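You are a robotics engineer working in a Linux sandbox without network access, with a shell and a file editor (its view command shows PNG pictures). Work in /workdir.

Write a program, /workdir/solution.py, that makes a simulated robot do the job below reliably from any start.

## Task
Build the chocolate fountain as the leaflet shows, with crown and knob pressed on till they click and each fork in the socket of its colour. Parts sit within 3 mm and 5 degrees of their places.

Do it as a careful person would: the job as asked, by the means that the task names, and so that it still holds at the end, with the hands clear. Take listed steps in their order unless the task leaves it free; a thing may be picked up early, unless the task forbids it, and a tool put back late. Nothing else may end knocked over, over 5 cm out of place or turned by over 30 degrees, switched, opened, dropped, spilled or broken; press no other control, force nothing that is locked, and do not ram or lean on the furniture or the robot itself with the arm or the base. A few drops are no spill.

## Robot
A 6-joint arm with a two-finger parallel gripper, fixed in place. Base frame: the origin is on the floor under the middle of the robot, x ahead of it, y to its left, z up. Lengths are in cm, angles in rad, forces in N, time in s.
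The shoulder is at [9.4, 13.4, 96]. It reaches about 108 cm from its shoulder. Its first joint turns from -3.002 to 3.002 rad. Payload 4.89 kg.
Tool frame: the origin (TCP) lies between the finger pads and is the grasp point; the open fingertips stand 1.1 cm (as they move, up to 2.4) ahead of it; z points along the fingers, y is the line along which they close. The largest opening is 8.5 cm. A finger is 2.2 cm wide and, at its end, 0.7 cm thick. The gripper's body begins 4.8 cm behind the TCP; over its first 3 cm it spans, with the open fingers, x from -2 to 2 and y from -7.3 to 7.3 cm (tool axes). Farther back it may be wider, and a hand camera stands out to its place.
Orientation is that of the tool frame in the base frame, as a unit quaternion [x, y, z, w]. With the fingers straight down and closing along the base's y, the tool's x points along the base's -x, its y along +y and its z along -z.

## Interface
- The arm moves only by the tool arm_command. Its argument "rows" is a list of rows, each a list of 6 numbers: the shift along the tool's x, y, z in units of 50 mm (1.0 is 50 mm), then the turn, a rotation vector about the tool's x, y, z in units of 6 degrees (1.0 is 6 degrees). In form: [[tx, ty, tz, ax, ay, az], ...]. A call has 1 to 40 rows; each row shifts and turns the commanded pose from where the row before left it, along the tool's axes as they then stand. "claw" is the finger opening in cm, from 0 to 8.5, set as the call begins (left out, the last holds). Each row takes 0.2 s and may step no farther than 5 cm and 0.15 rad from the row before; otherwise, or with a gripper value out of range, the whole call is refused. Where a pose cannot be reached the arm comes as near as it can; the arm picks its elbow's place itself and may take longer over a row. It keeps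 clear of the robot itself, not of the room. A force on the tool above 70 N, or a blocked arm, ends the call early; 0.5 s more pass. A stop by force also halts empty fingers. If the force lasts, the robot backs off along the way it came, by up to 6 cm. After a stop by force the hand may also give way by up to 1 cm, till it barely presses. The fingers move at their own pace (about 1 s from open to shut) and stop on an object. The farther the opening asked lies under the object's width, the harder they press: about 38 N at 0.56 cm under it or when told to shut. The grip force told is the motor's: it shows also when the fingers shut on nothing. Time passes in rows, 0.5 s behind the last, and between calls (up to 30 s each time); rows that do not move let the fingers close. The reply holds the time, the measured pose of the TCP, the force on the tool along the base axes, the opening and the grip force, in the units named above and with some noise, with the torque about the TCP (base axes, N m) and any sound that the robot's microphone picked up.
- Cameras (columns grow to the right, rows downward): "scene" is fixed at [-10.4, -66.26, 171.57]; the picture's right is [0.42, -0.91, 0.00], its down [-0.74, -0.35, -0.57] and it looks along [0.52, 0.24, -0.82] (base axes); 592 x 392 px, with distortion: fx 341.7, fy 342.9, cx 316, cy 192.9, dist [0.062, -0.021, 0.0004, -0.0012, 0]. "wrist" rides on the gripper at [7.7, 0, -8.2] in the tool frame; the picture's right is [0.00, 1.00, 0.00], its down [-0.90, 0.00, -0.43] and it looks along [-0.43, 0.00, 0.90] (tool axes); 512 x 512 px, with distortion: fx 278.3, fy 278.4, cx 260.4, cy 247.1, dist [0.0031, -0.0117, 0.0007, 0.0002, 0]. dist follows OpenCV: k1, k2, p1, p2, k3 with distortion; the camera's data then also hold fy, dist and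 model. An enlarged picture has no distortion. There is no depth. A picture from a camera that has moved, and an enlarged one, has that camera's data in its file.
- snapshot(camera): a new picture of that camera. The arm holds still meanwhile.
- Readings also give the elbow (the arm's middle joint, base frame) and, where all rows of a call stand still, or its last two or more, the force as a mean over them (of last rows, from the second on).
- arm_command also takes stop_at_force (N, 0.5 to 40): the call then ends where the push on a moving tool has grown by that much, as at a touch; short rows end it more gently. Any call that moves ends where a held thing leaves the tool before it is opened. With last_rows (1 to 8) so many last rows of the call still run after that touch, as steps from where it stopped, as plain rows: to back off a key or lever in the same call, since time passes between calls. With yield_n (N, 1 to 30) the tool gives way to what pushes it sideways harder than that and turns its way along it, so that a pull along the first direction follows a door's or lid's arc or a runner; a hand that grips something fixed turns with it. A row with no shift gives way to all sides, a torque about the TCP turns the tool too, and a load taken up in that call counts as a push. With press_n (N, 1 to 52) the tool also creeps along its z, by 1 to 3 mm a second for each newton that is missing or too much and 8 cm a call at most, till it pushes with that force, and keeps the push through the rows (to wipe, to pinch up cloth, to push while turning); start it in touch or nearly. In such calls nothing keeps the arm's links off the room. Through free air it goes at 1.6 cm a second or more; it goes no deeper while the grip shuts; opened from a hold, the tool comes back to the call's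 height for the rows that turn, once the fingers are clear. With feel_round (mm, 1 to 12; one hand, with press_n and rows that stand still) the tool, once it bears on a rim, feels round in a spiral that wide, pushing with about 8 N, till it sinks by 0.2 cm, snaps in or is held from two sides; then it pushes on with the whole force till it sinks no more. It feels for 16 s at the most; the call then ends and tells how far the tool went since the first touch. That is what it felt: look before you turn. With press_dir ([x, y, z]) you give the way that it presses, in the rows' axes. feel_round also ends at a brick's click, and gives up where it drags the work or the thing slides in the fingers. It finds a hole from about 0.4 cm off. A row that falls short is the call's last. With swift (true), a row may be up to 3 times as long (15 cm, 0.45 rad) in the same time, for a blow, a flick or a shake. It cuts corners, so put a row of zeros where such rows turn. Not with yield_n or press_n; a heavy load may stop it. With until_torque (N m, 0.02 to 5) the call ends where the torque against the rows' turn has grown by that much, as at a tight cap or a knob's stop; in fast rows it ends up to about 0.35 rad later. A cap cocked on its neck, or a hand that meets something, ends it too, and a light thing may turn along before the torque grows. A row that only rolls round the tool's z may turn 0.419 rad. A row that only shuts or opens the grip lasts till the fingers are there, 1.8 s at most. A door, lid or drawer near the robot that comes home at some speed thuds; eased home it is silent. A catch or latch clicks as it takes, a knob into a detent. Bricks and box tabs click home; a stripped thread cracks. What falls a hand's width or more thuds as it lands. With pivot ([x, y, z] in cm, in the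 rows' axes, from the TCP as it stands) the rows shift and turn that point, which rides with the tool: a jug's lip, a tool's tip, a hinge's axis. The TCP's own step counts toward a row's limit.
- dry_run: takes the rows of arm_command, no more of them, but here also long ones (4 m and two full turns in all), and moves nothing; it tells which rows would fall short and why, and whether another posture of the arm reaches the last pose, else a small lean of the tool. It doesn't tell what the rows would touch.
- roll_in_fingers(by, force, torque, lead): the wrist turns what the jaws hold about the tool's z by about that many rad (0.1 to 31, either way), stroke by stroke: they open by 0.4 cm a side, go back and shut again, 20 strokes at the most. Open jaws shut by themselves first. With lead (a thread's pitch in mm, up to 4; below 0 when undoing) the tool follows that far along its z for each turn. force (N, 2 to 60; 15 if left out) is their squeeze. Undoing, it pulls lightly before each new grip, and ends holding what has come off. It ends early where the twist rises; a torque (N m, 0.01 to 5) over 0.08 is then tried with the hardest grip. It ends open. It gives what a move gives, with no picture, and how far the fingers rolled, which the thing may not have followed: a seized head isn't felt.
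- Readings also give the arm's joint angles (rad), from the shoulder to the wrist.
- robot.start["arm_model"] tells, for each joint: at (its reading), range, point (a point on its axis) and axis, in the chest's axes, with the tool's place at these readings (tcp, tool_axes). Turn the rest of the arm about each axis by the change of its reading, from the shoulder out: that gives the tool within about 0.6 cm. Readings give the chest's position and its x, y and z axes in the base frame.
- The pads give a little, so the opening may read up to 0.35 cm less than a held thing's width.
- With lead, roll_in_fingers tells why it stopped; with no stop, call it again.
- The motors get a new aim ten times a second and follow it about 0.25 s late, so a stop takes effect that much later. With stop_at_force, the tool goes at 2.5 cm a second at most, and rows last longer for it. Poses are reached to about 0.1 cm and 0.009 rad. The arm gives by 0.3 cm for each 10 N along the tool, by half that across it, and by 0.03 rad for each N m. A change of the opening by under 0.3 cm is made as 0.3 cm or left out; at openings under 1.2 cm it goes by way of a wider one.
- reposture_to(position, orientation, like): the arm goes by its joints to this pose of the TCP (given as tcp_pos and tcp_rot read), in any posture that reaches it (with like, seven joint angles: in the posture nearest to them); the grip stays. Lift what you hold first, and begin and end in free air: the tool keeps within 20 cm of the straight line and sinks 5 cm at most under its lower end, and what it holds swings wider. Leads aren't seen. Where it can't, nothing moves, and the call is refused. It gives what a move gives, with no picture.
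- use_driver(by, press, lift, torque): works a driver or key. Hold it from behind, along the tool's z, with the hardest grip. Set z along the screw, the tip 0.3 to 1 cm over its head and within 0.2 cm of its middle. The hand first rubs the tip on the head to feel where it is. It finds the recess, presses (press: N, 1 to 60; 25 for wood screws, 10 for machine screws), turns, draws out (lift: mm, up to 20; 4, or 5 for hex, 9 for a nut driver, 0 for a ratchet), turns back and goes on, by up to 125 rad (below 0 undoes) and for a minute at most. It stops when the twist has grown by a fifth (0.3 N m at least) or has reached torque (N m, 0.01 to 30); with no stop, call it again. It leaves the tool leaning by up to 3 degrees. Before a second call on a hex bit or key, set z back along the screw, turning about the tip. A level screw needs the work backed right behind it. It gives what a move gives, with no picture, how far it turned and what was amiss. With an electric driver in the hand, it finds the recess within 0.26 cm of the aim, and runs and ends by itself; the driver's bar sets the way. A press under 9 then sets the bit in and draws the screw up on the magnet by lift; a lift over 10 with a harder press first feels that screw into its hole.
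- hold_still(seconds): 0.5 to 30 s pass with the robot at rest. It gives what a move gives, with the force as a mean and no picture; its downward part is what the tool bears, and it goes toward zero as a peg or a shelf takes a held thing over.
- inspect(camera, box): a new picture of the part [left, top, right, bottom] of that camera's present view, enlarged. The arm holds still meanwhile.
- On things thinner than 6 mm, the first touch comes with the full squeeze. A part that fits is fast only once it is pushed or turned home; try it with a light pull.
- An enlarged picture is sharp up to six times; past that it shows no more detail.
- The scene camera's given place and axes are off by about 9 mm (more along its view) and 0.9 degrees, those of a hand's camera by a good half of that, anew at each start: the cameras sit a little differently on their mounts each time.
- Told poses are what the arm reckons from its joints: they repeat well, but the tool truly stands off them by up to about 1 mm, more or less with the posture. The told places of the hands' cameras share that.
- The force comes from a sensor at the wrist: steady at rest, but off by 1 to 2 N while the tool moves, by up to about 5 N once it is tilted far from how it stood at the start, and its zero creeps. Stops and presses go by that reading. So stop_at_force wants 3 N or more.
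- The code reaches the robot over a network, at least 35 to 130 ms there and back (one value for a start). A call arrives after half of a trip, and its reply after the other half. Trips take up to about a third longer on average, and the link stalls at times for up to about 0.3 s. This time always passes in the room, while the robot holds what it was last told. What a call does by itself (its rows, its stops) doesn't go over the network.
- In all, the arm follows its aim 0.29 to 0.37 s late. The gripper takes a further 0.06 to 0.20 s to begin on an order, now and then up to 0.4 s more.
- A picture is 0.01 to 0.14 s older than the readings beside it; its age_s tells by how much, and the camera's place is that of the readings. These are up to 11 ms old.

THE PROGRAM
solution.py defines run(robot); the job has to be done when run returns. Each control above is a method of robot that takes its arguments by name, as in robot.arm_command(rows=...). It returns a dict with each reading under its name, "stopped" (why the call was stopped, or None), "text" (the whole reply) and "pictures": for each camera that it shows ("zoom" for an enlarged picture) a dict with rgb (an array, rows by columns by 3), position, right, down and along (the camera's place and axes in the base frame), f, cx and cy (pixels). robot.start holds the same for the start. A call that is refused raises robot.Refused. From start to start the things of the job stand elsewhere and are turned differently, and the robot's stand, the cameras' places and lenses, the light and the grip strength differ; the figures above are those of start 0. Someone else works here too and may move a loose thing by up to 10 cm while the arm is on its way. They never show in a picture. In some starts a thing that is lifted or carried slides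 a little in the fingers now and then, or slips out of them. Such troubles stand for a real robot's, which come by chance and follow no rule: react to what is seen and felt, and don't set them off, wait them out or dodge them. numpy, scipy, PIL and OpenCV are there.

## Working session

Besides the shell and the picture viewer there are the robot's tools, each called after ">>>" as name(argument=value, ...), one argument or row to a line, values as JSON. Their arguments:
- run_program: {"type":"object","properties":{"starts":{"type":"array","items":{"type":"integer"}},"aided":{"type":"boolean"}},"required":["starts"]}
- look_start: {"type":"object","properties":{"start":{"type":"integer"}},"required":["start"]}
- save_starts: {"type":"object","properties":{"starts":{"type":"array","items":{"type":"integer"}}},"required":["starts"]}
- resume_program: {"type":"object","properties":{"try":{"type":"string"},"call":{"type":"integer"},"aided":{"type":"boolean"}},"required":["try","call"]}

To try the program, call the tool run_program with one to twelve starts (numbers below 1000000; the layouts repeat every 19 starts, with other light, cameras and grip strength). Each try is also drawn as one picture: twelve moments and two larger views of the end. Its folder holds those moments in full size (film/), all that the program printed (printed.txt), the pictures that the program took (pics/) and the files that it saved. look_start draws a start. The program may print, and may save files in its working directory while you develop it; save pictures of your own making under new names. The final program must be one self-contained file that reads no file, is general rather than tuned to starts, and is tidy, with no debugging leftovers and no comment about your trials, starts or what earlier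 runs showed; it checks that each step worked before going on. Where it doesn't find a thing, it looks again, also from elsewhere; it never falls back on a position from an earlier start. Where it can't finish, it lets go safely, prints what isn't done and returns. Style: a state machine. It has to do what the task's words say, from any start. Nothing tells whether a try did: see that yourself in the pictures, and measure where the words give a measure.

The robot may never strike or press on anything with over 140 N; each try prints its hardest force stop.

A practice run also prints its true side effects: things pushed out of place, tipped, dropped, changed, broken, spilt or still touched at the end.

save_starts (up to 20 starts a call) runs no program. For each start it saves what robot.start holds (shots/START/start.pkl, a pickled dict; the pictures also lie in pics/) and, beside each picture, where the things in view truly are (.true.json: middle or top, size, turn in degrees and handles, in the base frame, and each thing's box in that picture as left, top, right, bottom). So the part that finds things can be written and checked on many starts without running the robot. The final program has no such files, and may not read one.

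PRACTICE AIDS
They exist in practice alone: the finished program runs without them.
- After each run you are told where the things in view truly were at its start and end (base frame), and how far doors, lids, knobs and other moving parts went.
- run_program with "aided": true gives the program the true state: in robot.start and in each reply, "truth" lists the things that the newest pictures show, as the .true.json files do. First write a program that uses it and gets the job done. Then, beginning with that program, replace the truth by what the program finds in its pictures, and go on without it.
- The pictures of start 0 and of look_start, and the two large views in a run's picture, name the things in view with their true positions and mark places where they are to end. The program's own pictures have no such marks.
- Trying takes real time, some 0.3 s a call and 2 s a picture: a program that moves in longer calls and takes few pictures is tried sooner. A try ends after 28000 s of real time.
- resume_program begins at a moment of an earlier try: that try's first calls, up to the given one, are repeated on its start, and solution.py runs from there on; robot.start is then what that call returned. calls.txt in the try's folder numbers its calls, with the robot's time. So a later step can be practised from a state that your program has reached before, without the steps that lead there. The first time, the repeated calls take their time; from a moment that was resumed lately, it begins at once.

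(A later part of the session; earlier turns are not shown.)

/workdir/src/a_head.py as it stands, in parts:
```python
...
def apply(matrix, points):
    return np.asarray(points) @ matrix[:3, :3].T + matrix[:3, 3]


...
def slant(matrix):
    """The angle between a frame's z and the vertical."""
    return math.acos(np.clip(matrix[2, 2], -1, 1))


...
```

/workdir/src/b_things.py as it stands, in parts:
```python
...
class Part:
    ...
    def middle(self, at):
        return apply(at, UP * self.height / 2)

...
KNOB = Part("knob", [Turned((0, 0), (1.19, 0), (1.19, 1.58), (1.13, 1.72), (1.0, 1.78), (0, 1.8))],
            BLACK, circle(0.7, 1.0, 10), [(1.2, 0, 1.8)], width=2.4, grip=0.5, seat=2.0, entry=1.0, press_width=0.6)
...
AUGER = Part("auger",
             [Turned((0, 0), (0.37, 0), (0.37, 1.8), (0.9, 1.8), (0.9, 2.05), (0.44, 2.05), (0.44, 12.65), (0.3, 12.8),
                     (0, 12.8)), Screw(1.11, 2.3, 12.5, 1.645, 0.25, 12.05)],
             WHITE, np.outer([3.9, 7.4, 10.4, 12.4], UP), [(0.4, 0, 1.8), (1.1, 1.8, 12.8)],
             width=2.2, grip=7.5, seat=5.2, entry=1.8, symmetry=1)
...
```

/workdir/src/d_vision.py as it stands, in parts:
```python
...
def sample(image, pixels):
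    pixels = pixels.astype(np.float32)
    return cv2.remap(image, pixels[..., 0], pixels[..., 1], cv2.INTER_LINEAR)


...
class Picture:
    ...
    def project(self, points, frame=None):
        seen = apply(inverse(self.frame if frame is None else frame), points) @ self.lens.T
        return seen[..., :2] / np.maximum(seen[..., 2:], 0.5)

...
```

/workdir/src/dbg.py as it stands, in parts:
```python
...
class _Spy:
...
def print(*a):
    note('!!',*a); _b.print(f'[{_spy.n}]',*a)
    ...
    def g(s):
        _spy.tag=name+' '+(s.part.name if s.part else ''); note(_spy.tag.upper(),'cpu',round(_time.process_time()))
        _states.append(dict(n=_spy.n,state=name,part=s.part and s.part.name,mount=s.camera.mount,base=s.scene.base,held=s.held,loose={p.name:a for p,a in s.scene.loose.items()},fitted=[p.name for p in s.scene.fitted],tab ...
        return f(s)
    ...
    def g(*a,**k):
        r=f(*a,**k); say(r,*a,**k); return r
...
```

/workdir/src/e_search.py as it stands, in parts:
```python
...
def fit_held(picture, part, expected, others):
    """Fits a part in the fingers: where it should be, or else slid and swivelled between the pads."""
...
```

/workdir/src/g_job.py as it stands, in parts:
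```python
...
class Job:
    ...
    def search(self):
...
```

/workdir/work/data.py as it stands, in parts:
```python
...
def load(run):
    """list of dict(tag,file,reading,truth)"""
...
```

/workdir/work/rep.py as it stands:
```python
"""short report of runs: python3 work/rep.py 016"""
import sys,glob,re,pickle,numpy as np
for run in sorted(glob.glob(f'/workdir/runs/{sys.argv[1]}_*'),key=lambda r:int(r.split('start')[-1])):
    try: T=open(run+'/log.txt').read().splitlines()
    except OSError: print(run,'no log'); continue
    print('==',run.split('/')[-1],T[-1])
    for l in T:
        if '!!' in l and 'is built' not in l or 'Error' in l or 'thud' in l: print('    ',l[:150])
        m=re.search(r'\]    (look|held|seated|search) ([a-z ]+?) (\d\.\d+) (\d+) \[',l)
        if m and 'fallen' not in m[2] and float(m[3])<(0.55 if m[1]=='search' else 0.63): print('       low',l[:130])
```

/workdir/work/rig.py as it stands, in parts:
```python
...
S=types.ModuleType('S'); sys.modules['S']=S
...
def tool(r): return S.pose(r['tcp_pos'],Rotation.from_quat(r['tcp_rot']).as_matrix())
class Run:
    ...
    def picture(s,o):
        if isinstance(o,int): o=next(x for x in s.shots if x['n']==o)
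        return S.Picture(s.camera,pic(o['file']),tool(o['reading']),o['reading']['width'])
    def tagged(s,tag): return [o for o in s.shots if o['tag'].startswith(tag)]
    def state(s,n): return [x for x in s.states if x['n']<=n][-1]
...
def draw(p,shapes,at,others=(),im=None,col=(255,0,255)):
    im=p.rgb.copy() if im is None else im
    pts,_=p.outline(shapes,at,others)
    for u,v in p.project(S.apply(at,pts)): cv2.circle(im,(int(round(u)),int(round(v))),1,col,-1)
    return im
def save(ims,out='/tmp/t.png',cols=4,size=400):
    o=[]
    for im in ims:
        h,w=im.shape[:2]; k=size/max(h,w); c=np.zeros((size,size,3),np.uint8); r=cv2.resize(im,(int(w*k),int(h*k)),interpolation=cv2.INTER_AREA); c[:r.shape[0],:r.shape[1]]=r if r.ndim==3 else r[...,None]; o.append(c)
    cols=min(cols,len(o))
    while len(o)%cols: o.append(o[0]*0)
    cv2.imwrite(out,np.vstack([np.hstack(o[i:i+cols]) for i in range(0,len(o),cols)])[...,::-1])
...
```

>>> run_program(
  starts=[39,40,41,42,43,44,45,46,47,50],
  aided=true,
)

```text
start 39: the program ran to its end; ended at 585 s after 351 calls; force stops 0; side effects: none; picture: runs/018_start39/film.png
truly, at the start (base frame, cm): fountain base middle [50.0, -42.8, 77.5], turned 135.0 degrees; fountain basin middle [70.3, -30.1, 75.7], turned -146.0 degrees; auger middle [35.4, -52.6, 81.0], turned -118.0 degrees; fountain column middle [33.3, -37.4, 81.1], turned 40.0 degrees; large tier middle [40.9, -71.8, 75.2], turned 33.0 degrees; medium tier middle [89.8, -26.2, 75.2], turned 46.0 degrees; small tier middle [62.9, -7.7, 75.2], turned -120.0 degrees; green dipping fork middle [50.5, -14.7, 76.0], turned -136.0 degrees; red dipping fork middle [47.6, -17.5, 76.0], turned -136.0 degrees; blue dipping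 fork middle [44.7, -20.3, 76.0], turned -136.0 degrees; yellow dipping fork middle [41.8, -23.2, 76.0], turned -136.0 degrees; fountain crown middle [78.7, 0.3, 75.1], turned -165.0 degrees; speed knob middle [69.3, 3.3, 74.9], turned -68.0 degrees; fork rest middle [46.3, -19.1, 74.9], turned -136.0 degrees; auger stand middle [35.4, -52.6, 75.2], turned -118.0 degrees
truly, at the end (base frame, cm): fountain base middle [50.0, -42.8, 77.5], turned 135.0 degrees; fountain basin middle [48.2, -44.7, 80.2], turned -162.0 degrees; auger middle [48.1, -44.8, 85.6], turned 128.0 degrees; fountain column middle [48.2, -44.8, 85.9], turned 16.0 degrees; large tier middle [48.2, -44.8, 83.8], turned 47.0 degrees; medium tier middle [48.2, -44.8, 87.0], turned 21.0 degrees; small tier middle [48.2, -44.8, 90.0], turned -156.0 degrees; green dipping fork middle [51.6, -34.1, 81.7], turned -62.0 degrees; red dipping fork middle [58.9, -46.5, 81.7], turned 171.0 degrees; blue dipping fork middle [46.5, -34.0, 81.7], turned -48.0 degrees; yellow dipping fork middle [58.8, -41.4, 81.7], turned -65.0 degrees; fountain crown middle [48.2, -44.8, 93.3], turned 150.0 degrees; speed knob middle [55.6, -37.4, 76.9], turned -139.0 degrees; auger stand middle [35.4, -52.6, 75.2], turned -118.0 degrees
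[351] The fountain is built.

start 40: the program ran to its end; ended at 624 s after 379 calls; force stops 0; side effects: none; picture: runs/018_start40/film.png
truly, at the start (base frame, cm): fountain base middle [54.2, -41.9, 77.5], turned -30.0 degrees; fountain basin middle [72.3, -28.2, 75.7], turned -133.0 degrees; auger middle [32.7, -46.2, 81.0], turned -114.0 degrees; fountain column middle [24.5, -57.3, 81.1], turned 165.0 degrees; large tier middle [43.1, -62.3, 75.2], turned -139.0 degrees; medium tier middle [88.0, -20.3, 75.2], turned -155.0 degrees; small tier middle [96.8, -3.2, 75.2], turned 112.0 degrees; green dipping fork middle [68.9, -9.7, 76.0], turned -133.0 degrees; red dipping fork middle [66.2, -12.6, 76.0], turned -133.0 degrees; blue dipping fork middle [63.5, -15.5, 76.0], turned -133.0 degrees; yellow dipping fork middle [60.6, -18.6, 76.0], turned -133.0 degrees; fountain crown middle [93.4, 8.4, 75.1], turned 50.0 degrees; speed knob middle [45.7, -21.6, 74.9], turned 70.0 degrees; auger stand middle [32.7, -46.2, 75.2], turned -114.0 degrees
truly, at the end (base frame, cm): fountain base middle [54.2, -41.9, 77.5], turned -30.0 degrees; fountain basin middle [55.6, -39.6, 80.2], turned -147.0 degrees; auger middle [55.6, -39.6, 85.6], turned -38.0 degrees; fountain column middle [55.5, -39.6, 85.9], turned -149.0 degrees; large tier middle [55.5, -39.6, 83.8], turned -118.0 degrees; medium tier middle [55.5, -39.6, 87.0], turned 175.0 degrees; small tier middle [55.5, -39.6, 90.0], turned 72.0 degrees; green dipping fork middle [55.1, -51.0, 81.7], turned 166.0 degrees; red dipping fork middle [44.6, -40.8, 81.7], turned 84.0 degrees; blue dipping fork middle [60.0, -49.5, 81.7], turned 168.0 degrees; yellow dipping fork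 middle [46.0, -45.8, 81.7], turned 145.0 degrees; fountain crown middle [55.5, -39.6, 93.3], turned 8.0 degrees; speed knob middle [50.3, -48.7, 76.9], turned 51.0 degrees; auger stand middle [32.7, -46.2, 75.2], turned -114.0 degrees
[79] basin, carry: it slipped out of the fingers
[379] The fountain is built.

start 41: the program ran to its end; ended at 576 s after 350 calls; force stops 0; side effects: none; picture: runs/018_start41/film.png
truly, at the start (base frame, cm): fountain base middle [41.3, -55.8, 77.5], turned -135.0 degrees; fountain basin middle [69.1, -46.5, 75.7], turned -113.0 degrees; auger middle [27.8, -66.3, 81.0], turned -99.0 degrees; fountain column middle [23.1, -76.0, 81.1], turned -39.0 degrees; large tier middle [50.0, -84.5, 75.2], turned 167.0 degrees; medium tier middle [83.0, -33.5, 75.2], turned -90.0 degrees; small tier middle [97.9, -24.2, 75.2], turned 2.0 degrees; green dipping fork middle [58.3, -26.5, 76.0], turned -156.0 degrees; red dipping fork middle [54.6, -28.1, 76.0], turned -156.0 degrees; blue dipping fork middle [51.0, -29.8, 76.0], turned -156.0 degrees; yellow dipping fork middle [47.2, -31.5, 76.0], turned -156.0 degrees; fountain crown middle [67.9, -10.5, 75.1], turned 4.0 degrees; speed knob middle [80.4, -7.8, 74.9], turned 146.0 degrees; fork rest middle [52.8, -29.2, 74.9], turned -156.0 degrees; auger stand middle [27.8, -66.3, 75.2], turned -99.0 degrees
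truly, at the end (base frame, cm): fountain base middle [41.3, -55.8, 77.5], turned -135.0 degrees; fountain basin middle [43.3, -57.7, 80.2], turned -138.0 degrees; auger middle [43.2, -57.7, 85.6], turned -140.0 degrees; fountain column middle [43.3, -57.7, 85.9], turned -15.0 degrees; large tier middle [43.3, -57.7, 83.8], turned 175.0 degrees; medium tier middle [43.3, -57.8, 87.0], turned -125.0 degrees; small tier middle [43.3, -57.8, 90.0], turned -42.0 degrees; green dipping fork middle [32.4, -54.2, 81.7], turned 42.0 degrees; red dipping fork middle [44.9, -46.9, 81.7], turned -40.0 degrees; blue dipping fork middle [32.5, -59.5, 81.7], turned 141.0 degrees; yellow dipping fork middle [39.8, -46.9, 81.7], turned -21.0 degrees; fountain crown middle [43.3, -57.7, 93.3], turned -40.0 degrees; speed knob middle [35.8, -50.3, 76.9], turned 72.0 degrees; fork rest middle [52.8, -29.2, 74.9], turned -156.0 degrees
[350] The fountain is built.

start 42: the program ran to its end; ended at 579 s after 347 calls; force stops 0; side effects: none; picture: runs/018_start42/film.png
truly, at the start (base frame, cm): fountain base middle [36.4, -58.6, 77.5], turned 138.0 degrees; fountain basin middle [67.2, -45.6, 75.7], turned -133.0 degrees; auger middle [25.4, -71.4, 81.0], turned -108.0 degrees; fountain column middle [13.3, -87.7, 81.1], turned 10.0 degrees; large tier middle [34.4, -86.8, 75.2], turned 76.0 degrees; medium tier middle [85.2, -17.2, 75.2], turned 4.0 degrees; small tier middle [60.5, -20.9, 75.2], turned -81.0 degrees; green dipping fork middle [54.3, -33.8, 76.0], turned -125.0 degrees; red dipping fork middle [52.0, -37.1, 76.0], turned -125.0 degrees; blue dipping fork middle [49.7, -40.4, 76.0], turned -125.0 degrees; yellow dipping fork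 middle [47.3, -43.7, 76.0], turned -125.0 degrees; fountain crown middle [78.8, -38.7, 75.1], turned 50.0 degrees; speed knob middle [94.8, -51.7, 74.9], turned -169.0 degrees; fork rest middle [50.9, -38.9, 74.9], turned -125.0 degrees
truly, at the end (base frame, cm): fountain base middle [36.4, -58.6, 77.5], turned 138.0 degrees; fountain basin middle [34.6, -60.6, 80.2], turned -145.0 degrees; auger middle [34.6, -60.7, 85.6], turned 132.0 degrees; fountain column middle [34.6, -60.6, 85.9], turned 20.0 degrees; large tier middle [34.6, -60.7, 83.8], turned 80.0 degrees; medium tier middle [34.7, -60.6, 87.0], turned -47.0 degrees; small tier middle [34.6, -60.6, 90.0], turned -123.0 degrees; green dipping fork middle [37.5, -49.7, 81.7], turned -47.0 degrees; red dipping fork middle [45.3, -61.9, 81.7], turned -97.0 degrees; blue dipping fork middle [32.3, -49.9, 81.7], turned -6.0 degrees; yellow dipping fork middle [45.1, -56.7, 81.7], turned -97.0 degrees; fountain crown middle [34.6, -60.6, 93.3], turned 18.0 degrees; speed knob middle [41.6, -52.9, 76.9], turned 178.0 degrees; fork rest middle [50.8, -39.2, 74.9], turned -125.0 degrees
[347] The fountain is built.

start 43: the program ran to its end; ended at 566 s after 346 calls; force stops 0; side effects: none; picture: runs/018_start43/film.png
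truly, at the start (base frame, cm): fountain base middle [47.4, -39.4, 77.5], turned 122.0 degrees; fountain basin middle [70.8, -30.3, 75.7], turned 42.0 degrees; auger middle [28.8, -54.5, 81.0], turned -154.0 degrees; fountain column middle [18.7, -45.1, 81.1], turned 77.0 degrees; large tier middle [36.8, -66.7, 75.2], turned 5.0 degrees; medium tier middle [93.3, -19.0, 75.2], turned -35.0 degrees; small tier middle [68.3, -0.3, 75.2], turned -38.0 degrees; green dipping fork middle [63.1, -10.5, 76.0], turned -135.0 degrees; red dipping fork middle [60.2, -13.3, 76.0], turned -135.0 degrees; blue dipping fork middle [57.3, -16.1, 76.0], turned -135.0 degrees; yellow dipping fork middle [54.4, -19.0, 76.0], turned -135.0 degrees; fountain crown middle [79.5, -6.9, 75.1], turned -180.0 degrees; speed knob middle [102.0, -11.8, 74.9], turned -155.0 degrees; leaflet middle [75.5, -60.2, 87.3], turned -134.0 degrees; auger stand middle [28.8, -54.5, 75.2], turned -154.0 degrees
truly, at the end (base frame, cm): fountain base middle [47.4, -39.4, 77.5], turned 122.0 degrees; fountain basin middle [45.2, -40.8, 80.2], turned 14.0 degrees; auger middle [45.2, -40.9, 85.6], turned 120.0 degrees; fountain column middle [45.1, -40.8, 85.9], turned 121.0 degrees; large tier middle [45.2, -40.8, 83.8], turned 32.0 degrees; medium tier middle [45.1, -40.8, 87.0], turned -73.0 degrees; small tier middle [45.2, -40.9, 90.0], turned -86.0 degrees; green dipping fork middle [50.7, -31.2, 81.7], turned -62.0 degrees; red dipping fork middle [55.3, -45.0, 81.7], turned -162.0 degrees; blue dipping fork middle [45.8, -30.0, 81.7], turned -24.0 degrees; yellow dipping fork middle [56.4, -40.0, 81.7], turned -113.0 degrees; fountain crown middle [45.1, -40.8, 93.3], turned 144.0 degrees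; speed knob middle [54.0, -35.3, 76.9], turned -163.0 degrees
[346] The fountain is built.

start 44: the program ran to its end; ended at 640 s after 352 calls; force stops 0; side effects: none; picture: runs/018_start44/film.png
truly, at the start (base frame, cm): fountain base middle [28.6, -53.4, 77.5], turned -48.0 degrees; fountain basin middle [58.2, -43.1, 75.7], turned -132.0 degrees; auger middle [12.7, -63.0, 81.0], turned -151.0 degrees; fountain column middle [44.9, -63.4, 81.1], turned 140.0 degrees; large tier middle [36.5, -78.9, 75.2], turned -29.0 degrees; medium tier middle [64.3, -15.0, 75.2], turned 57.0 degrees; small tier middle [79.6, -5.9, 75.2], turned 9.0 degrees; green dipping fork middle [49.0, -28.5, 76.0], turned -135.0 degrees; red dipping fork middle [46.2, -31.3, 76.0], turned -135.0 degrees; blue dipping fork middle [43.4, -34.2, 76.0], turned -135.0 degrees; yellow dipping fork middle [40.5, -37.1, 76.0], turned -135.0 degrees; fountain crown middle [66.1, -27.5, 75.1], turned 54.0 degrees; speed knob middle [51.4, -18.2, 74.9], turned 71.0 degrees; auger stand middle [12.7, -63.0, 75.2], turned -151.0 degrees; fork rest middle [44.9, -32.9, 74.9], turned -135.0 degrees
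truly, at the end (base frame, cm): fountain base middle [28.6, -53.4, 77.5], turned -48.0 degrees; fountain basin middle [30.6, -51.6, 80.2], turned -162.0 degrees; auger middle [30.7, -51.6, 85.6], turned -56.0 degrees; fountain column middle [30.6, -51.6, 85.9], turned 72.0 degrees; large tier middle [30.6, -51.5, 83.8], turned -25.0 degrees; medium tier middle [30.7, -51.6, 87.0], turned 11.0 degrees; small tier middle [30.7, -51.6, 90.0], turned -47.0 degrees; green dipping fork middle [26.6, -62.2, 81.7], turned 147.0 degrees; red dipping fork middle [19.9, -49.2, 81.7], turned -23.0 degrees; blue dipping fork middle [31.7, -62.4, 81.7], turned 137.0 degrees; yellow dipping fork middle [19.7, -54.4, 81.7], turned 155.0 degrees; fountain crown middle [30.6, -51.6, 93.3], turned 13.0 degrees; speed knob middle [22.8, -58.6, 76.9], turned 22.0 degrees; fork rest middle [44.5, -33.3, 74.9], turned -134.0 degrees
[352] The fountain is built.

start 45: the program ran to its end; ended at 692 s after 429 calls; force stops 0; side effects: none; picture: runs/018_start45/film.png
truly, at the start (base frame, cm): fountain base middle [38.7, -40.1, 77.5], turned -164.0 degrees; fountain basin middle [73.5, -24.1, 75.7], turned 138.0 degrees; auger middle [17.4, -58.1, 81.0], turned -138.0 degrees; fountain column middle [10.6, -67.6, 81.1], turned 24.0 degrees; large tier middle [28.8, -68.2, 75.2], turned 115.0 degrees; medium tier middle [90.2, -15.0, 75.2], turned 159.0 degrees; small tier middle [62.2, 1.2, 75.2], turned 44.0 degrees; green dipping fork middle [60.8, -14.5, 76.0], turned -140.0 degrees; red dipping fork middle [57.8, -17.1, 76.0], turned -140.0 degrees; blue dipping fork middle [54.8, -19.7, 76.0], turned -140.0 degrees; yellow dipping fork middle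 [51.6, -22.4, 76.0], turned -140.0 degrees; fountain crown middle [75.6, 4.7, 75.1], turned -35.0 degrees; speed knob middle [93.5, -2.9, 74.9], turned -173.0 degrees; fork rest middle [56.4, -18.6, 74.9], turned -140.0 degrees
truly, at the end (base frame, cm): fountain base middle [38.7, -40.1, 77.5], turned -164.0 degrees; fountain basin middle [39.5, -42.7, 80.2], turned 95.0 degrees; auger middle [39.5, -42.7, 85.6], turned -161.0 degrees; fountain column middle [39.5, -42.7, 85.9], turned -46.0 degrees; large tier middle [39.5, -42.8, 83.8], turned 146.0 degrees; medium tier middle [39.5, -42.7, 87.0], turned 115.0 degrees; small tier middle [39.5, -42.7, 90.0], turned -11.0 degrees; green dipping fork middle [60.8, -14.5, 76.0], turned -140.0 degrees; red dipping fork middle [57.8, -17.1, 76.0], turned -140.0 degrees; blue dipping fork middle [54.8, -19.7, 76.0], turned -140.0 degrees; yellow dipping fork middle [51.6, -22.4, 76.0], turned -140.0 degrees; fountain crown middle [75.9, 16.4, 75.1], turned 45.0 degrees; speed knob middle [36.6, -32.6, 76.9], turned 169.0 degrees; leaflet middle [60.5, -55.9, 87.3], turned -137.0 degrees
[147] large tier, grasp: it is not where it was seen
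[246] crown, carry: it slipped out of the fingers
[263] crown, approach: it is not where it was seen
[279] crown, approach: it is not where it was seen
[295] crown, approach: it is not where it was seen
[311] crown, approach: it is not where it was seen
[327] crown, approach: it is not where it was seen
[343] crown, approach: it is not where it was seen
[359] crown, approach: it is not where it was seen
[375] crown, approach: it is not where it was seen
[391] crown, approach: it is not where it was seen
[407] crown, approach: it is not where it was seen
[423] crown, approach: it is not where it was seen
[429] Not done: crown, blue fork, green fork, yellow fork, red fork.

start 46: the program ran to its end; ended at 701 s after 405 calls; force stops 0; side effects: none; picture: runs/018_start46/film.png
truly, at the start (base frame, cm): fountain base middle [39.1, -47.6, 77.5], turned -135.0 degrees; fountain basin middle [61.7, -40.6, 75.7], turned 44.0 degrees; auger middle [21.0, -54.5, 81.0], turned -154.0 degrees; fountain column middle [49.0, -58.8, 81.1], turned 128.0 degrees; large tier middle [30.7, -70.8, 75.2], turned -61.0 degrees; medium tier middle [80.9, -29.6, 75.2], turned 153.0 degrees; small tier middle [80.5, -12.1, 75.2], turned 153.0 degrees; green dipping fork middle [53.3, -17.4, 76.0], turned -135.0 degrees; red dipping fork middle [50.5, -20.2, 76.0], turned -135.0 degrees; blue dipping fork middle [47.7, -23.1, 76.0], turned -135.0 degrees; yellow dipping fork middle [44.8, -26.0, 76.0], turned -135.0 degrees; fountain crown middle [64.9, 0.4, 75.1], turned 41.0 degrees; speed knob middle [30.3, -31.5, 74.9], turned 37.0 degrees; fork rest middle [49.2, -21.8, 74.9], turned -135.0 degrees; auger stand middle [21.0, -54.5, 75.2], turned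 -154.0 degrees; leaflet middle [60.4, -74.5, 87.3], turned -136.0 degrees
truly, at the end (base frame, cm): fountain base middle [39.1, -47.6, 77.5], turned -135.0 degrees; fountain basin middle [41.1, -49.5, 80.2], turned 19.0 degrees; auger middle [41.0, -49.5, 85.6], turned -146.0 degrees; fountain column middle [41.0, -49.6, 85.9], turned 105.0 degrees; large tier middle [41.0, -49.6, 83.8], turned -44.0 degrees; medium tier middle [41.1, -49.6, 87.0], turned 117.0 degrees; small tier middle [41.1, -49.5, 90.0], turned 109.0 degrees; green dipping fork middle [30.2, -46.1, 81.7], turned 79.0 degrees; red dipping fork middle [42.8, -38.7, 81.7], turned -58.0 degrees; blue dipping fork middle [30.2, -51.3, 81.7], turned 151.0 degrees; yellow dipping fork middle [37.5, -38.8, 81.7], turned -30.0 degrees; fountain crown middle [41.0, -49.6, 93.3], turned -15.0 degrees; speed knob middle [33.6, -42.1, 76.9], turned 8.0 degrees; fork rest middle [49.1, -21.9, 74.9], turned -135.0 degrees
[58] knob, fit: it does not go down onto its seat
[63] knob, align: the hand can't get to the seat with it
[77] knob, fit: it does not go down onto its seat
[405] The fountain is built.

start 47: the program ran to its end; ended at 640 s after 387 calls; force stops 0; side effects: none; picture: runs/018_start47/film.png
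truly, at the start (base frame, cm): fountain base middle [43.4, -51.1, 77.5], turned -138.0 degrees; fountain basin middle [70.0, -35.8, 75.7], turned -140.0 degrees; auger middle [25.8, -64.7, 81.0], turned -133.0 degrees; fountain column middle [17.4, -75.7, 81.1], turned -134.0 degrees; large tier middle [38.1, -75.3, 75.2], turned -138.0 degrees; medium tier middle [92.1, -30.3, 75.2], turned -56.0 degrees; small tier middle [84.3, -19.0, 75.2], turned 15.0 degrees; green dipping fork middle [57.6, -18.4, 76.0], turned -108.0 degrees; red dipping fork middle [56.4, -22.2, 76.0], turned -108.0 degrees; blue dipping fork middle [55.2, -26.0, 76.0], turned -108.0 degrees; yellow dipping fork middle [53.9, -29.9, 76.0], turned -108.0 degrees; fountain crown middle [76.0, -3.5, 75.1], turned -179.0 degrees; speed knob middle [73.1, -12.7, 74.9], turned -168.0 degrees; auger stand middle [25.8, -64.7, 75.2], turned -133.0 degrees
truly, at the end (base frame, cm): fountain base middle [43.4, -51.1, 77.5], turned -138.0 degrees; fountain basin middle [45.3, -53.1, 80.2], turned -168.0 degrees; auger middle [45.3, -53.1, 85.6], turned -145.0 degrees; fountain column middle [45.3, -53.1, 85.9], turned -138.0 degrees; large tier middle [45.3, -53.1, 83.8], turned -129.0 degrees; medium tier middle [45.3, -53.2, 87.0], turned -97.0 degrees; small tier middle [45.3, -53.2, 90.0], turned -33.0 degrees; green dipping fork middle [34.6, -49.2, 81.7], turned 57.0 degrees; red dipping fork middle [47.5, -42.3, 81.7], turned -31.0 degrees; blue dipping fork middle [34.4, -54.4, 81.7], turned 136.0 degrees; yellow dipping fork middle [42.4, -42.1, 81.7], turned 6.0 degrees; fountain crown middle [45.3, -53.1, 93.3], turned 123.0 degrees; speed knob middle [38.2, -45.4, 76.9], turned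 114.0 degrees; fork rest middle [56.0, -24.3, 74.9], turned -108.0 degrees
[98] auger, grasp: it is not where it was seen
[118] auger, grasp: it is not where it was seen
[387] The fountain is built.

start 50: the program ran to its end; ended at 594 s after 347 calls; force stops 0; side effects: none; picture: runs/018_start50/film.png
truly, at the start (base frame, cm): fountain base middle [48.5, -43.5, 77.5], turned 134.0 degrees; fountain basin middle [69.5, -54.6, 75.7], turned -127.0 degrees; auger middle [55.2, -59.7, 81.0], turned -126.0 degrees; fountain column middle [28.9, -67.0, 81.1], turned -39.0 degrees; large tier middle [37.0, -76.2, 75.2], turned 59.0 degrees; medium tier middle [89.7, -38.9, 75.2], turned 94.0 degrees; small tier middle [92.5, -17.1, 75.2], turned -146.0 degrees; green dipping fork middle [77.2, -19.0, 76.0], turned -144.0 degrees; red dipping fork middle [73.9, -21.4, 76.0], turned -144.0 degrees; blue dipping fork middle [70.7, -23.7, 76.0], turned -144.0 degrees; yellow dipping fork middle [67.3, -26.1, 76.0], turned -144.0 degrees; fountain crown middle [100.7, -8.8, 75.1], turned 67.0 degrees; speed knob middle [78.2, -30.7, 74.9], turned 153.0 degrees
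truly, at the end (base frame, cm): fountain base middle [48.5, -43.5, 77.5], turned 134.0 degrees; fountain basin middle [46.6, -45.3, 80.2], turned -133.0 degrees; auger middle [46.6, -45.4, 85.6], turned 131.0 degrees; fountain column middle [46.6, -45.4, 85.9], turned 13.0 degrees; large tier middle [46.6, -45.3, 83.8], turned 73.0 degrees; medium tier middle [46.7, -45.4, 87.0], turned 56.0 degrees; small tier middle [46.7, -45.4, 90.0], turned 169.0 degrees; green dipping fork middle [50.0, -34.7, 81.7], turned -52.0 degrees; red dipping fork middle [57.2, -47.2, 81.7], turned -91.0 degrees; blue dipping fork middle [45.0, -34.6, 81.7], turned -12.0 degrees; yellow dipping fork middle [57.3, -42.0, 81.7], turned -102.0 degrees; fountain crown middle [46.6, -45.4, 93.3], turned 11.0 degrees; speed knob middle [54.1, -38.0, 76.9], turned 96.0 degrees
[347] The fountain is built.
```

```bash
cd /workdir && python3 work/rep.py 018 | grep -v "not where it was" | cut -c1-140 | awk 'NR<=60' ; echo; grep -A22 "CARRY CROWN" runs/018_start45/log.txt | cut -c1-150 | head -24; echo; grep -A42 "ALIGN KNOB" runs/018_start46/log.txt | cut -c1-150 | head -70
```

```text
== 018_start39 [351 585s] cpu 61.82
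== 018_start40 [379 624s] cpu 64.56
     [79 151s] !! basin, carry: it slipped out of the fingers
== 018_start41 [350 576s] cpu 62.19
== 018_start42 [347 579s] cpu 62.16
== 018_start43 [346 566s] cpu 61.96
== 018_start44 [352 640s] cpu 65.42
== 018_start45 [429 692s] cpu 68.2
       low [147 260s]    look large tier 0.0 0 [28.75, -68.19, 75.25] 0.0 err [8.85, 2.81, 0.05] tilt 0
     [246 411s]     stop stopped in row 8: the held thing left the tool; the commande [75.47, 4.12, 99.07] [-0.3, 0.2, -0.3] 2.27 thud
     [246 411s] !! crown, carry: it slipped out of the fingers
       low [263 435s]    look crown 0.51 231 [76.23, 16.34, 75.1] 0.0 err [0.33, -0.06, 0.0] tilt 180
       low [279 459s]    look crown 0.49 231 [76.23, 16.37, 75.1] 0.0 err [0.33, -0.03, 0.0] tilt 180
       low [295 483s]    look crown 0.51 231 [76.21, 16.36, 75.1] 0.0 err [0.31, -0.04, 0.0] tilt 180
       low [311 508s]    look crown 0.5 230 [76.21, 16.35, 75.1] 0.0 err [0.31, -0.05, 0.0] tilt 180
       low [327 532s]    look crown 0.53 231 [76.21, 16.38, 75.1] 0.0 err [0.31, -0.02, 0.0] tilt 180
       low [343 556s]    look crown 0.52 231 [76.22, 16.37, 75.1] 0.0 err [0.32, -0.03, 0.0] tilt 180
       low [359 581s]    look crown 0.52 231 [76.24, 16.35, 75.1] 0.0 err [0.34, -0.05, 0.0] tilt 180
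       low [375 605s]    look crown 0.49 231 [76.22, 16.38, 75.1] 0.0 err [0.32, -0.02, 0.0] tilt 180
       low [391 629s]    look crown 0.5 232 [76.25, 16.39, 75.1] 0.0 err [0.35, -0.01, 0.0] tilt 180
       low [407 654s]    look crown 0.51 231 [76.22, 16.41, 75.1] 0.0 err [0.32, 0.01, 0.0] tilt 180
       low [423 678s]    look crown 0.51 231 [76.24, 16.38, 75.1] 0.0 err [0.34, -0.02, 0.0] tilt 180
     [429 692s] !! Not done: crown, blue fork, green fork, yellow fork, red fork.
== 018_start46 [405 701s] cpu 67.17
     [58 122s] !! knob, fit: it does not go down onto its seat
     [63 127s] !! knob, align: the hand can't get to the seat with it
     [77 162s] !! knob, fit: it does not go down onto its seat
== 018_start47 [387 640s] cpu 68.23
       low [98 181s]    look auger 0.0 0 [25.68, -64.79, 81.0] 0.0 err [-0.12, -0.09, 0.0] tilt 0
       low [118 208s]    look auger 0.0 0 [25.66, -64.74, 81.0] 0.0 err [-0.14, -0.04, 0.0] tilt 0
== 018_start50 [347 594s] cpu 62.27

[244 407s] CARRY CROWN cpu 57
[246 411s]     stop stopped in row 8: the held thing left the tool; the commande [75.47, 4.12, 99.07] [-0.3, 0.2, -0.3] 2.27 thud
[246 411s] !! crown, carry: it slipped out of the fingers
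[246 411s] RECOVER CROWN cpu 57
[249 417s] SEARCH CROWN cpu 57
[259 429s]    search crown 0.7 720 [75.82, 16.33, 75.1] 0.0 err [-0.08, -0.07, 0.0] tilt 180
[259 429s] APPROACH CROWN cpu 57
[260 429s]    plan 1.49 tilt 0 roll [0.04, -0.03] spin -170
[263 435s]    look crown 0.51 231 [76.23, 16.34, 75.1] 0.0 err [0.33, -0.06, 0.0] tilt 180
[263 435s] !! crown, approach: it is not where it was seen
[263 435s] RECOVER CROWN cpu 58
[265 438s] SEARCH CROWN cpu 58
[275 452s]    search crown 0.83 698 [75.8, 16.34, 75.1] 0.0 err [-0.1, -0.06, 0.0] tilt 180
[275 452s] APPROACH CROWN cpu 58
[276 452s]    plan 1.48 tilt 0 roll [0.04, -0.03] spin -170
[279 459s]    look crown 0.49 231 [76.23, 16.37, 75.1] 0.0 err [0.33, -0.03, 0.0] tilt 180
[279 459s] !! crown, approach: it is not where it was seen
[279 459s] RECOVER CROWN cpu 59
[281 462s] SEARCH CROWN cpu 59
[291 476s]    search crown 0.82 699 [75.74, 16.36, 75.1] 0.0 err [-0.16, -0.04, 0.0] tilt 180
[291 476s] APPROACH CROWN cpu 59
[292 476s]    plan 1.45 tilt 0 roll [0.04, -0.03] spin -170
[295 483s]    look crown 0.51 231 [76.21, 16.36, 75.1] 0.0 err [0.31, -0.04, 0.0] tilt 180

[44 97s] ALIGN KNOB cpu 40
[46 97s]    held knob 0.97 74 [33.43, -41.77, 81.1] 12.8 err [-0.07, 0.33, 0.2] tilt 0
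[46 97s]      moved [-0.05, 0.24, 0.24]
[49 100s]    held knob 0.96 74 [33.43, -41.99, 79.69] 0.1 err [-0.07, 0.31, 0.29] tilt 13
[49 100s]      moved [-0.0, 0.01, 0.01]
[52 103s] FIT KNOB cpu 41
[53 105s]     stop stopped in row 7: the force on the tool changed by as much a [33.55, -42.58, 79.4] [0.2, 0.2, 0.6] 2.4 
[54 110s]     stop stopped in row 3: it sank and bears again, or is held from t [33.57, -42.56, 79.38] [-0.4, 0.1, 0.0] 2.4 
[55 111s]     stop stopped in row 3: the force on the tool changed by as much a [33.57, -42.56, 79.38] [0.2, 0.1, 0.3] 2.4 
[56 115s]     stop stopped in row 3: it sank and bears again, or is held from t [33.53, -42.53, 79.37] [0.0, 0.1, 0.1] 2.4 
[57 116s]     stop stopped in row 3: the force on the tool changed by as much a [33.53, -42.53, 79.37] [-0.1, -0.2, 0.6] 2.4 
[58 122s]     stop stopped in row 3: it sank and bears again, or is held from t [33.55, -42.53, 79.35] [-1.1, 0.2, 0.9] 2.4 
[58 122s]    lowered False [0.01, 0.08, 0.77] 2.4
[58 122s] !! knob, fit: it does not go down onto its seat
[58 122s] RECOVER KNOB cpu 41
[59 124s] CARRY KNOB cpu 41
[61 127s] ALIGN KNOB cpu 41
[63 127s]    held knob 0.96 74 [33.53, -41.98, 80.95] 0.2 err [-0.07, 0.32, 0.35] tilt 12
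[63 127s]      moved [0.01, 0.03, 0.08]
[63 127s] !! knob, align: the hand can't get to the seat with it
[63 127s] RECOVER KNOB cpu 41
[64 129s] CARRY KNOB cpu 41
[66 133s] ALIGN KNOB cpu 41
[68 133s]    held knob 0.92 74 [33.54, -42.05, 80.82] 0.2 err [-0.06, 0.25, 0.32] tilt 12
[68 133s]      moved [-0.0, -0.05, -0.1]
[71 136s] FIT KNOB cpu 41
[72 138s]     stop stopped in row 7: the force on the tool changed by as much a [33.57, -42.58, 79.39] [-0.1, 1.0, 0.7] 2.4 
[73 143s]     stop stopped in row 3: it sank and bears again, or is held from t [33.61, -42.56, 79.36] [-1.2, 0.1, 0.9] 2.4 
[74 144s]     stop stopped in row 3: the force on the tool changed by as much a [33.61, -42.56, 79.36] [-0.4, -0.3, 0.4] 2.4 
[75 150s]     stop stopped in row 3: it sank and bears again, or is held from t [33.53, -42.53, 79.29] [1.3, -0.1, 0.5] 2.4 
[76 151s]     stop stopped in row 3: the force on the tool changed by as much a [33.53, -42.53, 79.29] [0.7, -0.3, 0.3] 2.4 
[77 162s]     stop stopped in row 3: it sank and bears again, or is held from t [33.64, -42.47, 79.05] [-0.5, 0.1, 0.5] 2.36 
[77 162s]    lowered False [0.1, 0.14, 0.45] 2.36
[77 162s] !! knob, fit: it does not go down onto its seat
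[77 162s] RECOVER KNOB cpu 41
[78 164s] PUT_BACK KNOB cpu 41
[81 171s]     stop stopped in row 14: the force on the tool changed by as much  [30.57, -31.99, 76.86] [-0.4, 0.0, 0.9] 2.36 
[81 171s]    lowered True [0.04, 0.01, 0.26] 2.36
[83 174s] SEARCH KNOB cpu 41
[93 186s]    search knob 0.99 214 [30.43, -31.65, 74.9] 0.0 err [0.03, -0.05, 0.0] tilt 0
[93 186s] APPROACH KNOB cpu 42
[94 186s]    plan 29.13 tilt 0 roll [-0.03, 0.39] spin -160
[97 193s]    look knob 1.0 76 [30.39, -31.6, 74.9] 0.0 err [-0.01, -0.0, 0.0] tilt 0
[97 193s] GRASP KNOB cpu 42
[99 195s]    plan 29.14 tilt 0 roll [-0.03, 0.39] spin -160
[101 198s]    look knob 1.0 71 [30.36, -31.55, 74.9] 0.0 err [-0.04, 0.05, 0.0] tilt 0
[104 202s] CARRY KNOB cpu 43
[106 206s] ALIGN KNOB cpu 43
[108 206s]    held knob 0.9 70 [33.43, -42.04, 80.81] 0.4 err [-0.07, 0.06, -0.09] tilt 0
[108 206s]      moved [-0.08, -0.07, -0.08]
[111 210s] FIT KNOB cpu 43
[112 212s]     stop stopped in row 9: the force on the tool changed by as much a [33.62, -41.95, 79.07] [0.2, 0.7, 0.8] 2.36 
[112 212s]    lowered True [0.0, -0.06, 0.08] 2.36
[114 216s] PRESS KNOB cpu 43
[118 225s]     stop stopped in row 24: the force on the tool changed by as much  [33.55, -41.99, 80.39] [0.1, 0.2, 1.5] 0.53 
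[119 228s]     stop stopped in row 10: the force on the tool changed by as much  [33.58, -42.03, 80.38] [0.1, 0.7, 2.1] 0.44 
[120 231s]     stop stopped in row 13: the force on the tool changed by as much  [33.54, -41.97, 80.28] [-0.1, 0.8, 1.1] 0.53 snap
[122 234s] VERIFY KNOB cpu 43
[124 236s]    seated knob 0.96 75 [33.58, -42.0, 76.95] 0.9 err [-0.02, 0.1, 0.05] tilt 0
[124 236s]      off [0.05, -0.01, 0.05]
[124 236s] CHOOSE KNOB cpu 43
[124 236s] APPROACH BASIN cpu 43
[125 236s]    plan 0.85 tilt 0 roll [-0.01, 0.08] spin -160
[128 242s]    look basin 0.92 263 [61.69, -40.63, 75.7] 0.0 err [-0.01, -0.03, 0.0] tilt 0
[128 242s] GRASP BASIN cpu 44
[130 244s]    plan 0.85 tilt 0 roll [-0.01, 0.08] spin -160
[132 247s]    look basin 0.97 173 [61.66, -40.64, 75.7] 0.0 err [-0.04, -0.04, 0.0] tilt 0
[135 252s] CARRY BASIN cpu 45
[137 257s] ALIGN BASIN cpu 45
[139 257s]    held basin 0.9 147 [40.96, -49.47, 85.23] 3.4 err [-0.04, -0.07, -0.07] tilt 3
```

```bash
cd /workdir && cat > /tmp/a.py <<'EOF'
import sys,time; sys.path.insert(0,'work')
from rig import *
ims=[]
r=Run('018_start46'); o=r.tagged('align knob')[1]; p=r.picture(o); st=r.state(o['n']); exp=p.tool@st['held']
real=S.locate; res=[]
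def loc(*a,**k):
    m=real(*a,**k); res.append(m); return m
S.locate=loc
S.fit_held(p,S.KNOB,exp,())
for m in res: print(m.support,m.points,S.KNOB.middle(m.at).round(2),math.degrees(S.slant(m.at))); ims.append(draw(p,S.KNOB.shapes,m.at)[100:420,100:420])
r=Run('018_start47'); o=r.tagged('grasp auger')[0]; p=r.picture(o); st=r.state(o['n']); at=st['loose']['auger']
print(S.sample(p.tones,p.project(S.apply(at,S.AUGER.core))[None]).round(2)); ims.append(draw(p,S.AUGER.shapes,at))
r=Run('018_start45'); ims.append(r.picture(r.tagged('approach crown')[1]).rgb)
save(ims,size=380)
EOF
python3 /tmp/a.py; grep -h -A1 "   held" runs/01[568]*/log.txt | grep -v "^--" | paste - - | awk '{print}' | python3 -c "
import sys,re,collections,numpy as np
D=collections.defaultdict(list)
for l in sys.stdin:
    m=re.search(r'held ([a-z ]+?) (\d\.\d+) (\d+) \[.*?\] (\S+) err (\[.*?\]) tilt (\d+).*moved (\[.*?\])',l)
    if m: D[m[1].split()[-1]].append([float(m[2]),float(m[4]),float(m[6]),np.linalg.norm(eval(m[7])),np.linalg.norm(eval(m[5])[:2])])
for k,v in D.items():
    v=np.array(v); print(k,len(v),'min sup',v[:,0].min(),'tilt est',np.percentile(v[:,1],[50,90,100]).round(1),'true',np.percentile(v[:,2],[50,90,100]).round(1),'moved',np.percentile(v[:,3],[50,90,100]).round(2),'err',np.percentile(v[:,4],[50,90,100]).round(2))
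"
```

```text
0.8571428571428571 70 [ 33.39 -42.02  80.83] 0.18590385099140772
0.972972972972973 74 [ 33.43 -41.77  81.1 ] 12.821044893729686
[[[ 0.1  -0.15  4.68]
  [ 0.07 -0.12  4.22]
  [ 0.07 -0.13  4.59]
  [ 0.09 -0.12  4.53]]]
knob 24 min sup 0.86 tilt est [ 0.4  4.  12.8] true [ 0.  10.2 13. ] moved [0.13 0.19 0.34] err [0.13 0.3  0.34]
basin 36 min sup 0.78 tilt est [1.5 4.  4.3] true [2. 4. 4.] moved [0.22 0.59 0.68] err [0.11 0.19 0.27]
auger 18 min sup 0.66 tilt est [0.4 0.7 1. ] true [0. 1. 1.] moved [0.09 0.17 0.2 ] err [0.1  0.15 0.16]
column 18 min sup 0.72 tilt est [0.5 0.7 0.8] true [0. 0. 1.] moved [0.08 0.17 0.25] err [0.1  0.16 0.24]
tier 54 min sup 0.68 tilt est [0.9 1.4 1.7] true [0. 0. 1.] moved [0.12 0.22 0.35] err [0.14 0.22 0.34]
crown 18 min sup 0.86 tilt est [0.2 0.5 0.7] true [0. 0. 0.] moved [0.09 0.15 0.65] err [0.12 0.18 0.23]
fork 67 min sup 0.67 tilt est [0.4 0.8 1.1] true [0. 1. 1.] moved [0.15 0.27 0.41] err [0.11 0.22 0.27]
```

View /tmp/t.png

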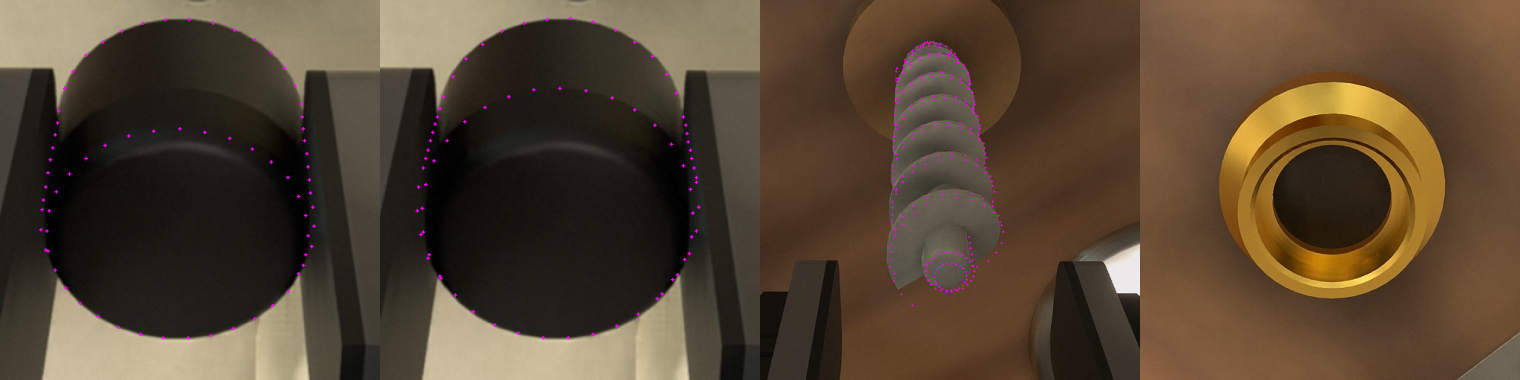

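```bash
cd /workdir && cat > work/slips.py <<'EOF'
import pickle,glob,numpy as np,sys
for f in sorted(glob.glob(f'runs/{sys.argv[1]}_*/log.pkl')):
    L=pickle.load(open(f,'rb')); g=None
    for i,l in enumerate(L):
        if l['call']=='arm_command' and l['args'].get('claw')==0: g=l
        if 'left the tool' in (l.get('stopped') or '') and g:
            part=' '.join(l['tag'].split()[1:]); tr=None
            for m in L[i+1:i+16]:
                for t in m.get('truth',[]):
                    if all(w in t['name'] for w in part.split()) and 'stand' not in t['name']: tr=t
            print(f.split('/')[1],l['tag'],'dt',round(l['t']-g['t'],1),'moved',(np.array(l['tcp_pos'])-g['tcp_pos']).round(1),'w',l['width'],'->',tr and ((np.array(tr['centre'])-l['tcp_pos'])[:2].round(1),tr['centre'][2],tr['tilt']))
EOF
python3 work/slips.py '0*'
```

```text
012_start29  dt 3.4 moved [-4.2 -3.6 12.5] w 0.0 -> (array([  8.7, -27.1]), 87.3, 0)
012_start29  dt 3.2 moved [-4.2 -3.7  9.6] w 0.0 -> (array([  8.7, -27.2]), 87.3, 0)
012_start29  dt 1.6 moved [-0.1  0.   3. ] w 0.0 -> (array([-19.2,   6.5]), 74.9, 0)
012_start33  dt 1.8 moved [0. 0. 3.] w 0.0 -> (array([  4.5, -28.9]), 87.3, 0)
012_start33  dt 1.5 moved [-0.   0.1  3. ] w 0.0 -> (array([  4.4, -29.2]), 87.3, 0)
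012_start33  dt 1.3 moved [-0. -0.  3.] w 3.72 -> (array([ 1.6, 29.9]), 76.9, 0)
012_start33  dt 4.1 moved [ 1.8  4.2 23.4] w 0.96 -> (array([42.5,  6.1]), 87.3, 0)
012_start35  dt 3.5 moved [-3.2  1.2 13.9] w 0.0 -> (array([ 4.1, -4.5]), 74.9, 0)
012_start38  dt 3.2 moved [-8.7  4.   7.4] w 0.0 -> (array([  0.5, -43. ]), 87.3, 0)
016_start24 carry medium tier dt 5.2 moved [-21.3 -13.3  26.8] w 0.0 -> (array([5. , 3.1]), 75.2, 0)
016_start33 carry basin dt 3.1 moved [-2.8 -2.3 10.1] w 0.0 -> (array([ 0. , -2.6]), 75.7, 0)
016_start35 carry basin dt 1.7 moved [0. 0. 3.] w 0.0 -> (array([-3.7, -6.3]), 75.7, 0)
018_start40 carry basin dt 3.0 moved [-1.3 -1.4 10. ] w 0.0 -> (array([-2.5, -5.1]), 75.7, 0)
018_start45 carry crown dt 3.5 moved [-0.1 -0.6 21.9] w 2.27 -> (array([ 0.4, 12.3]), 75.1, 180)
```

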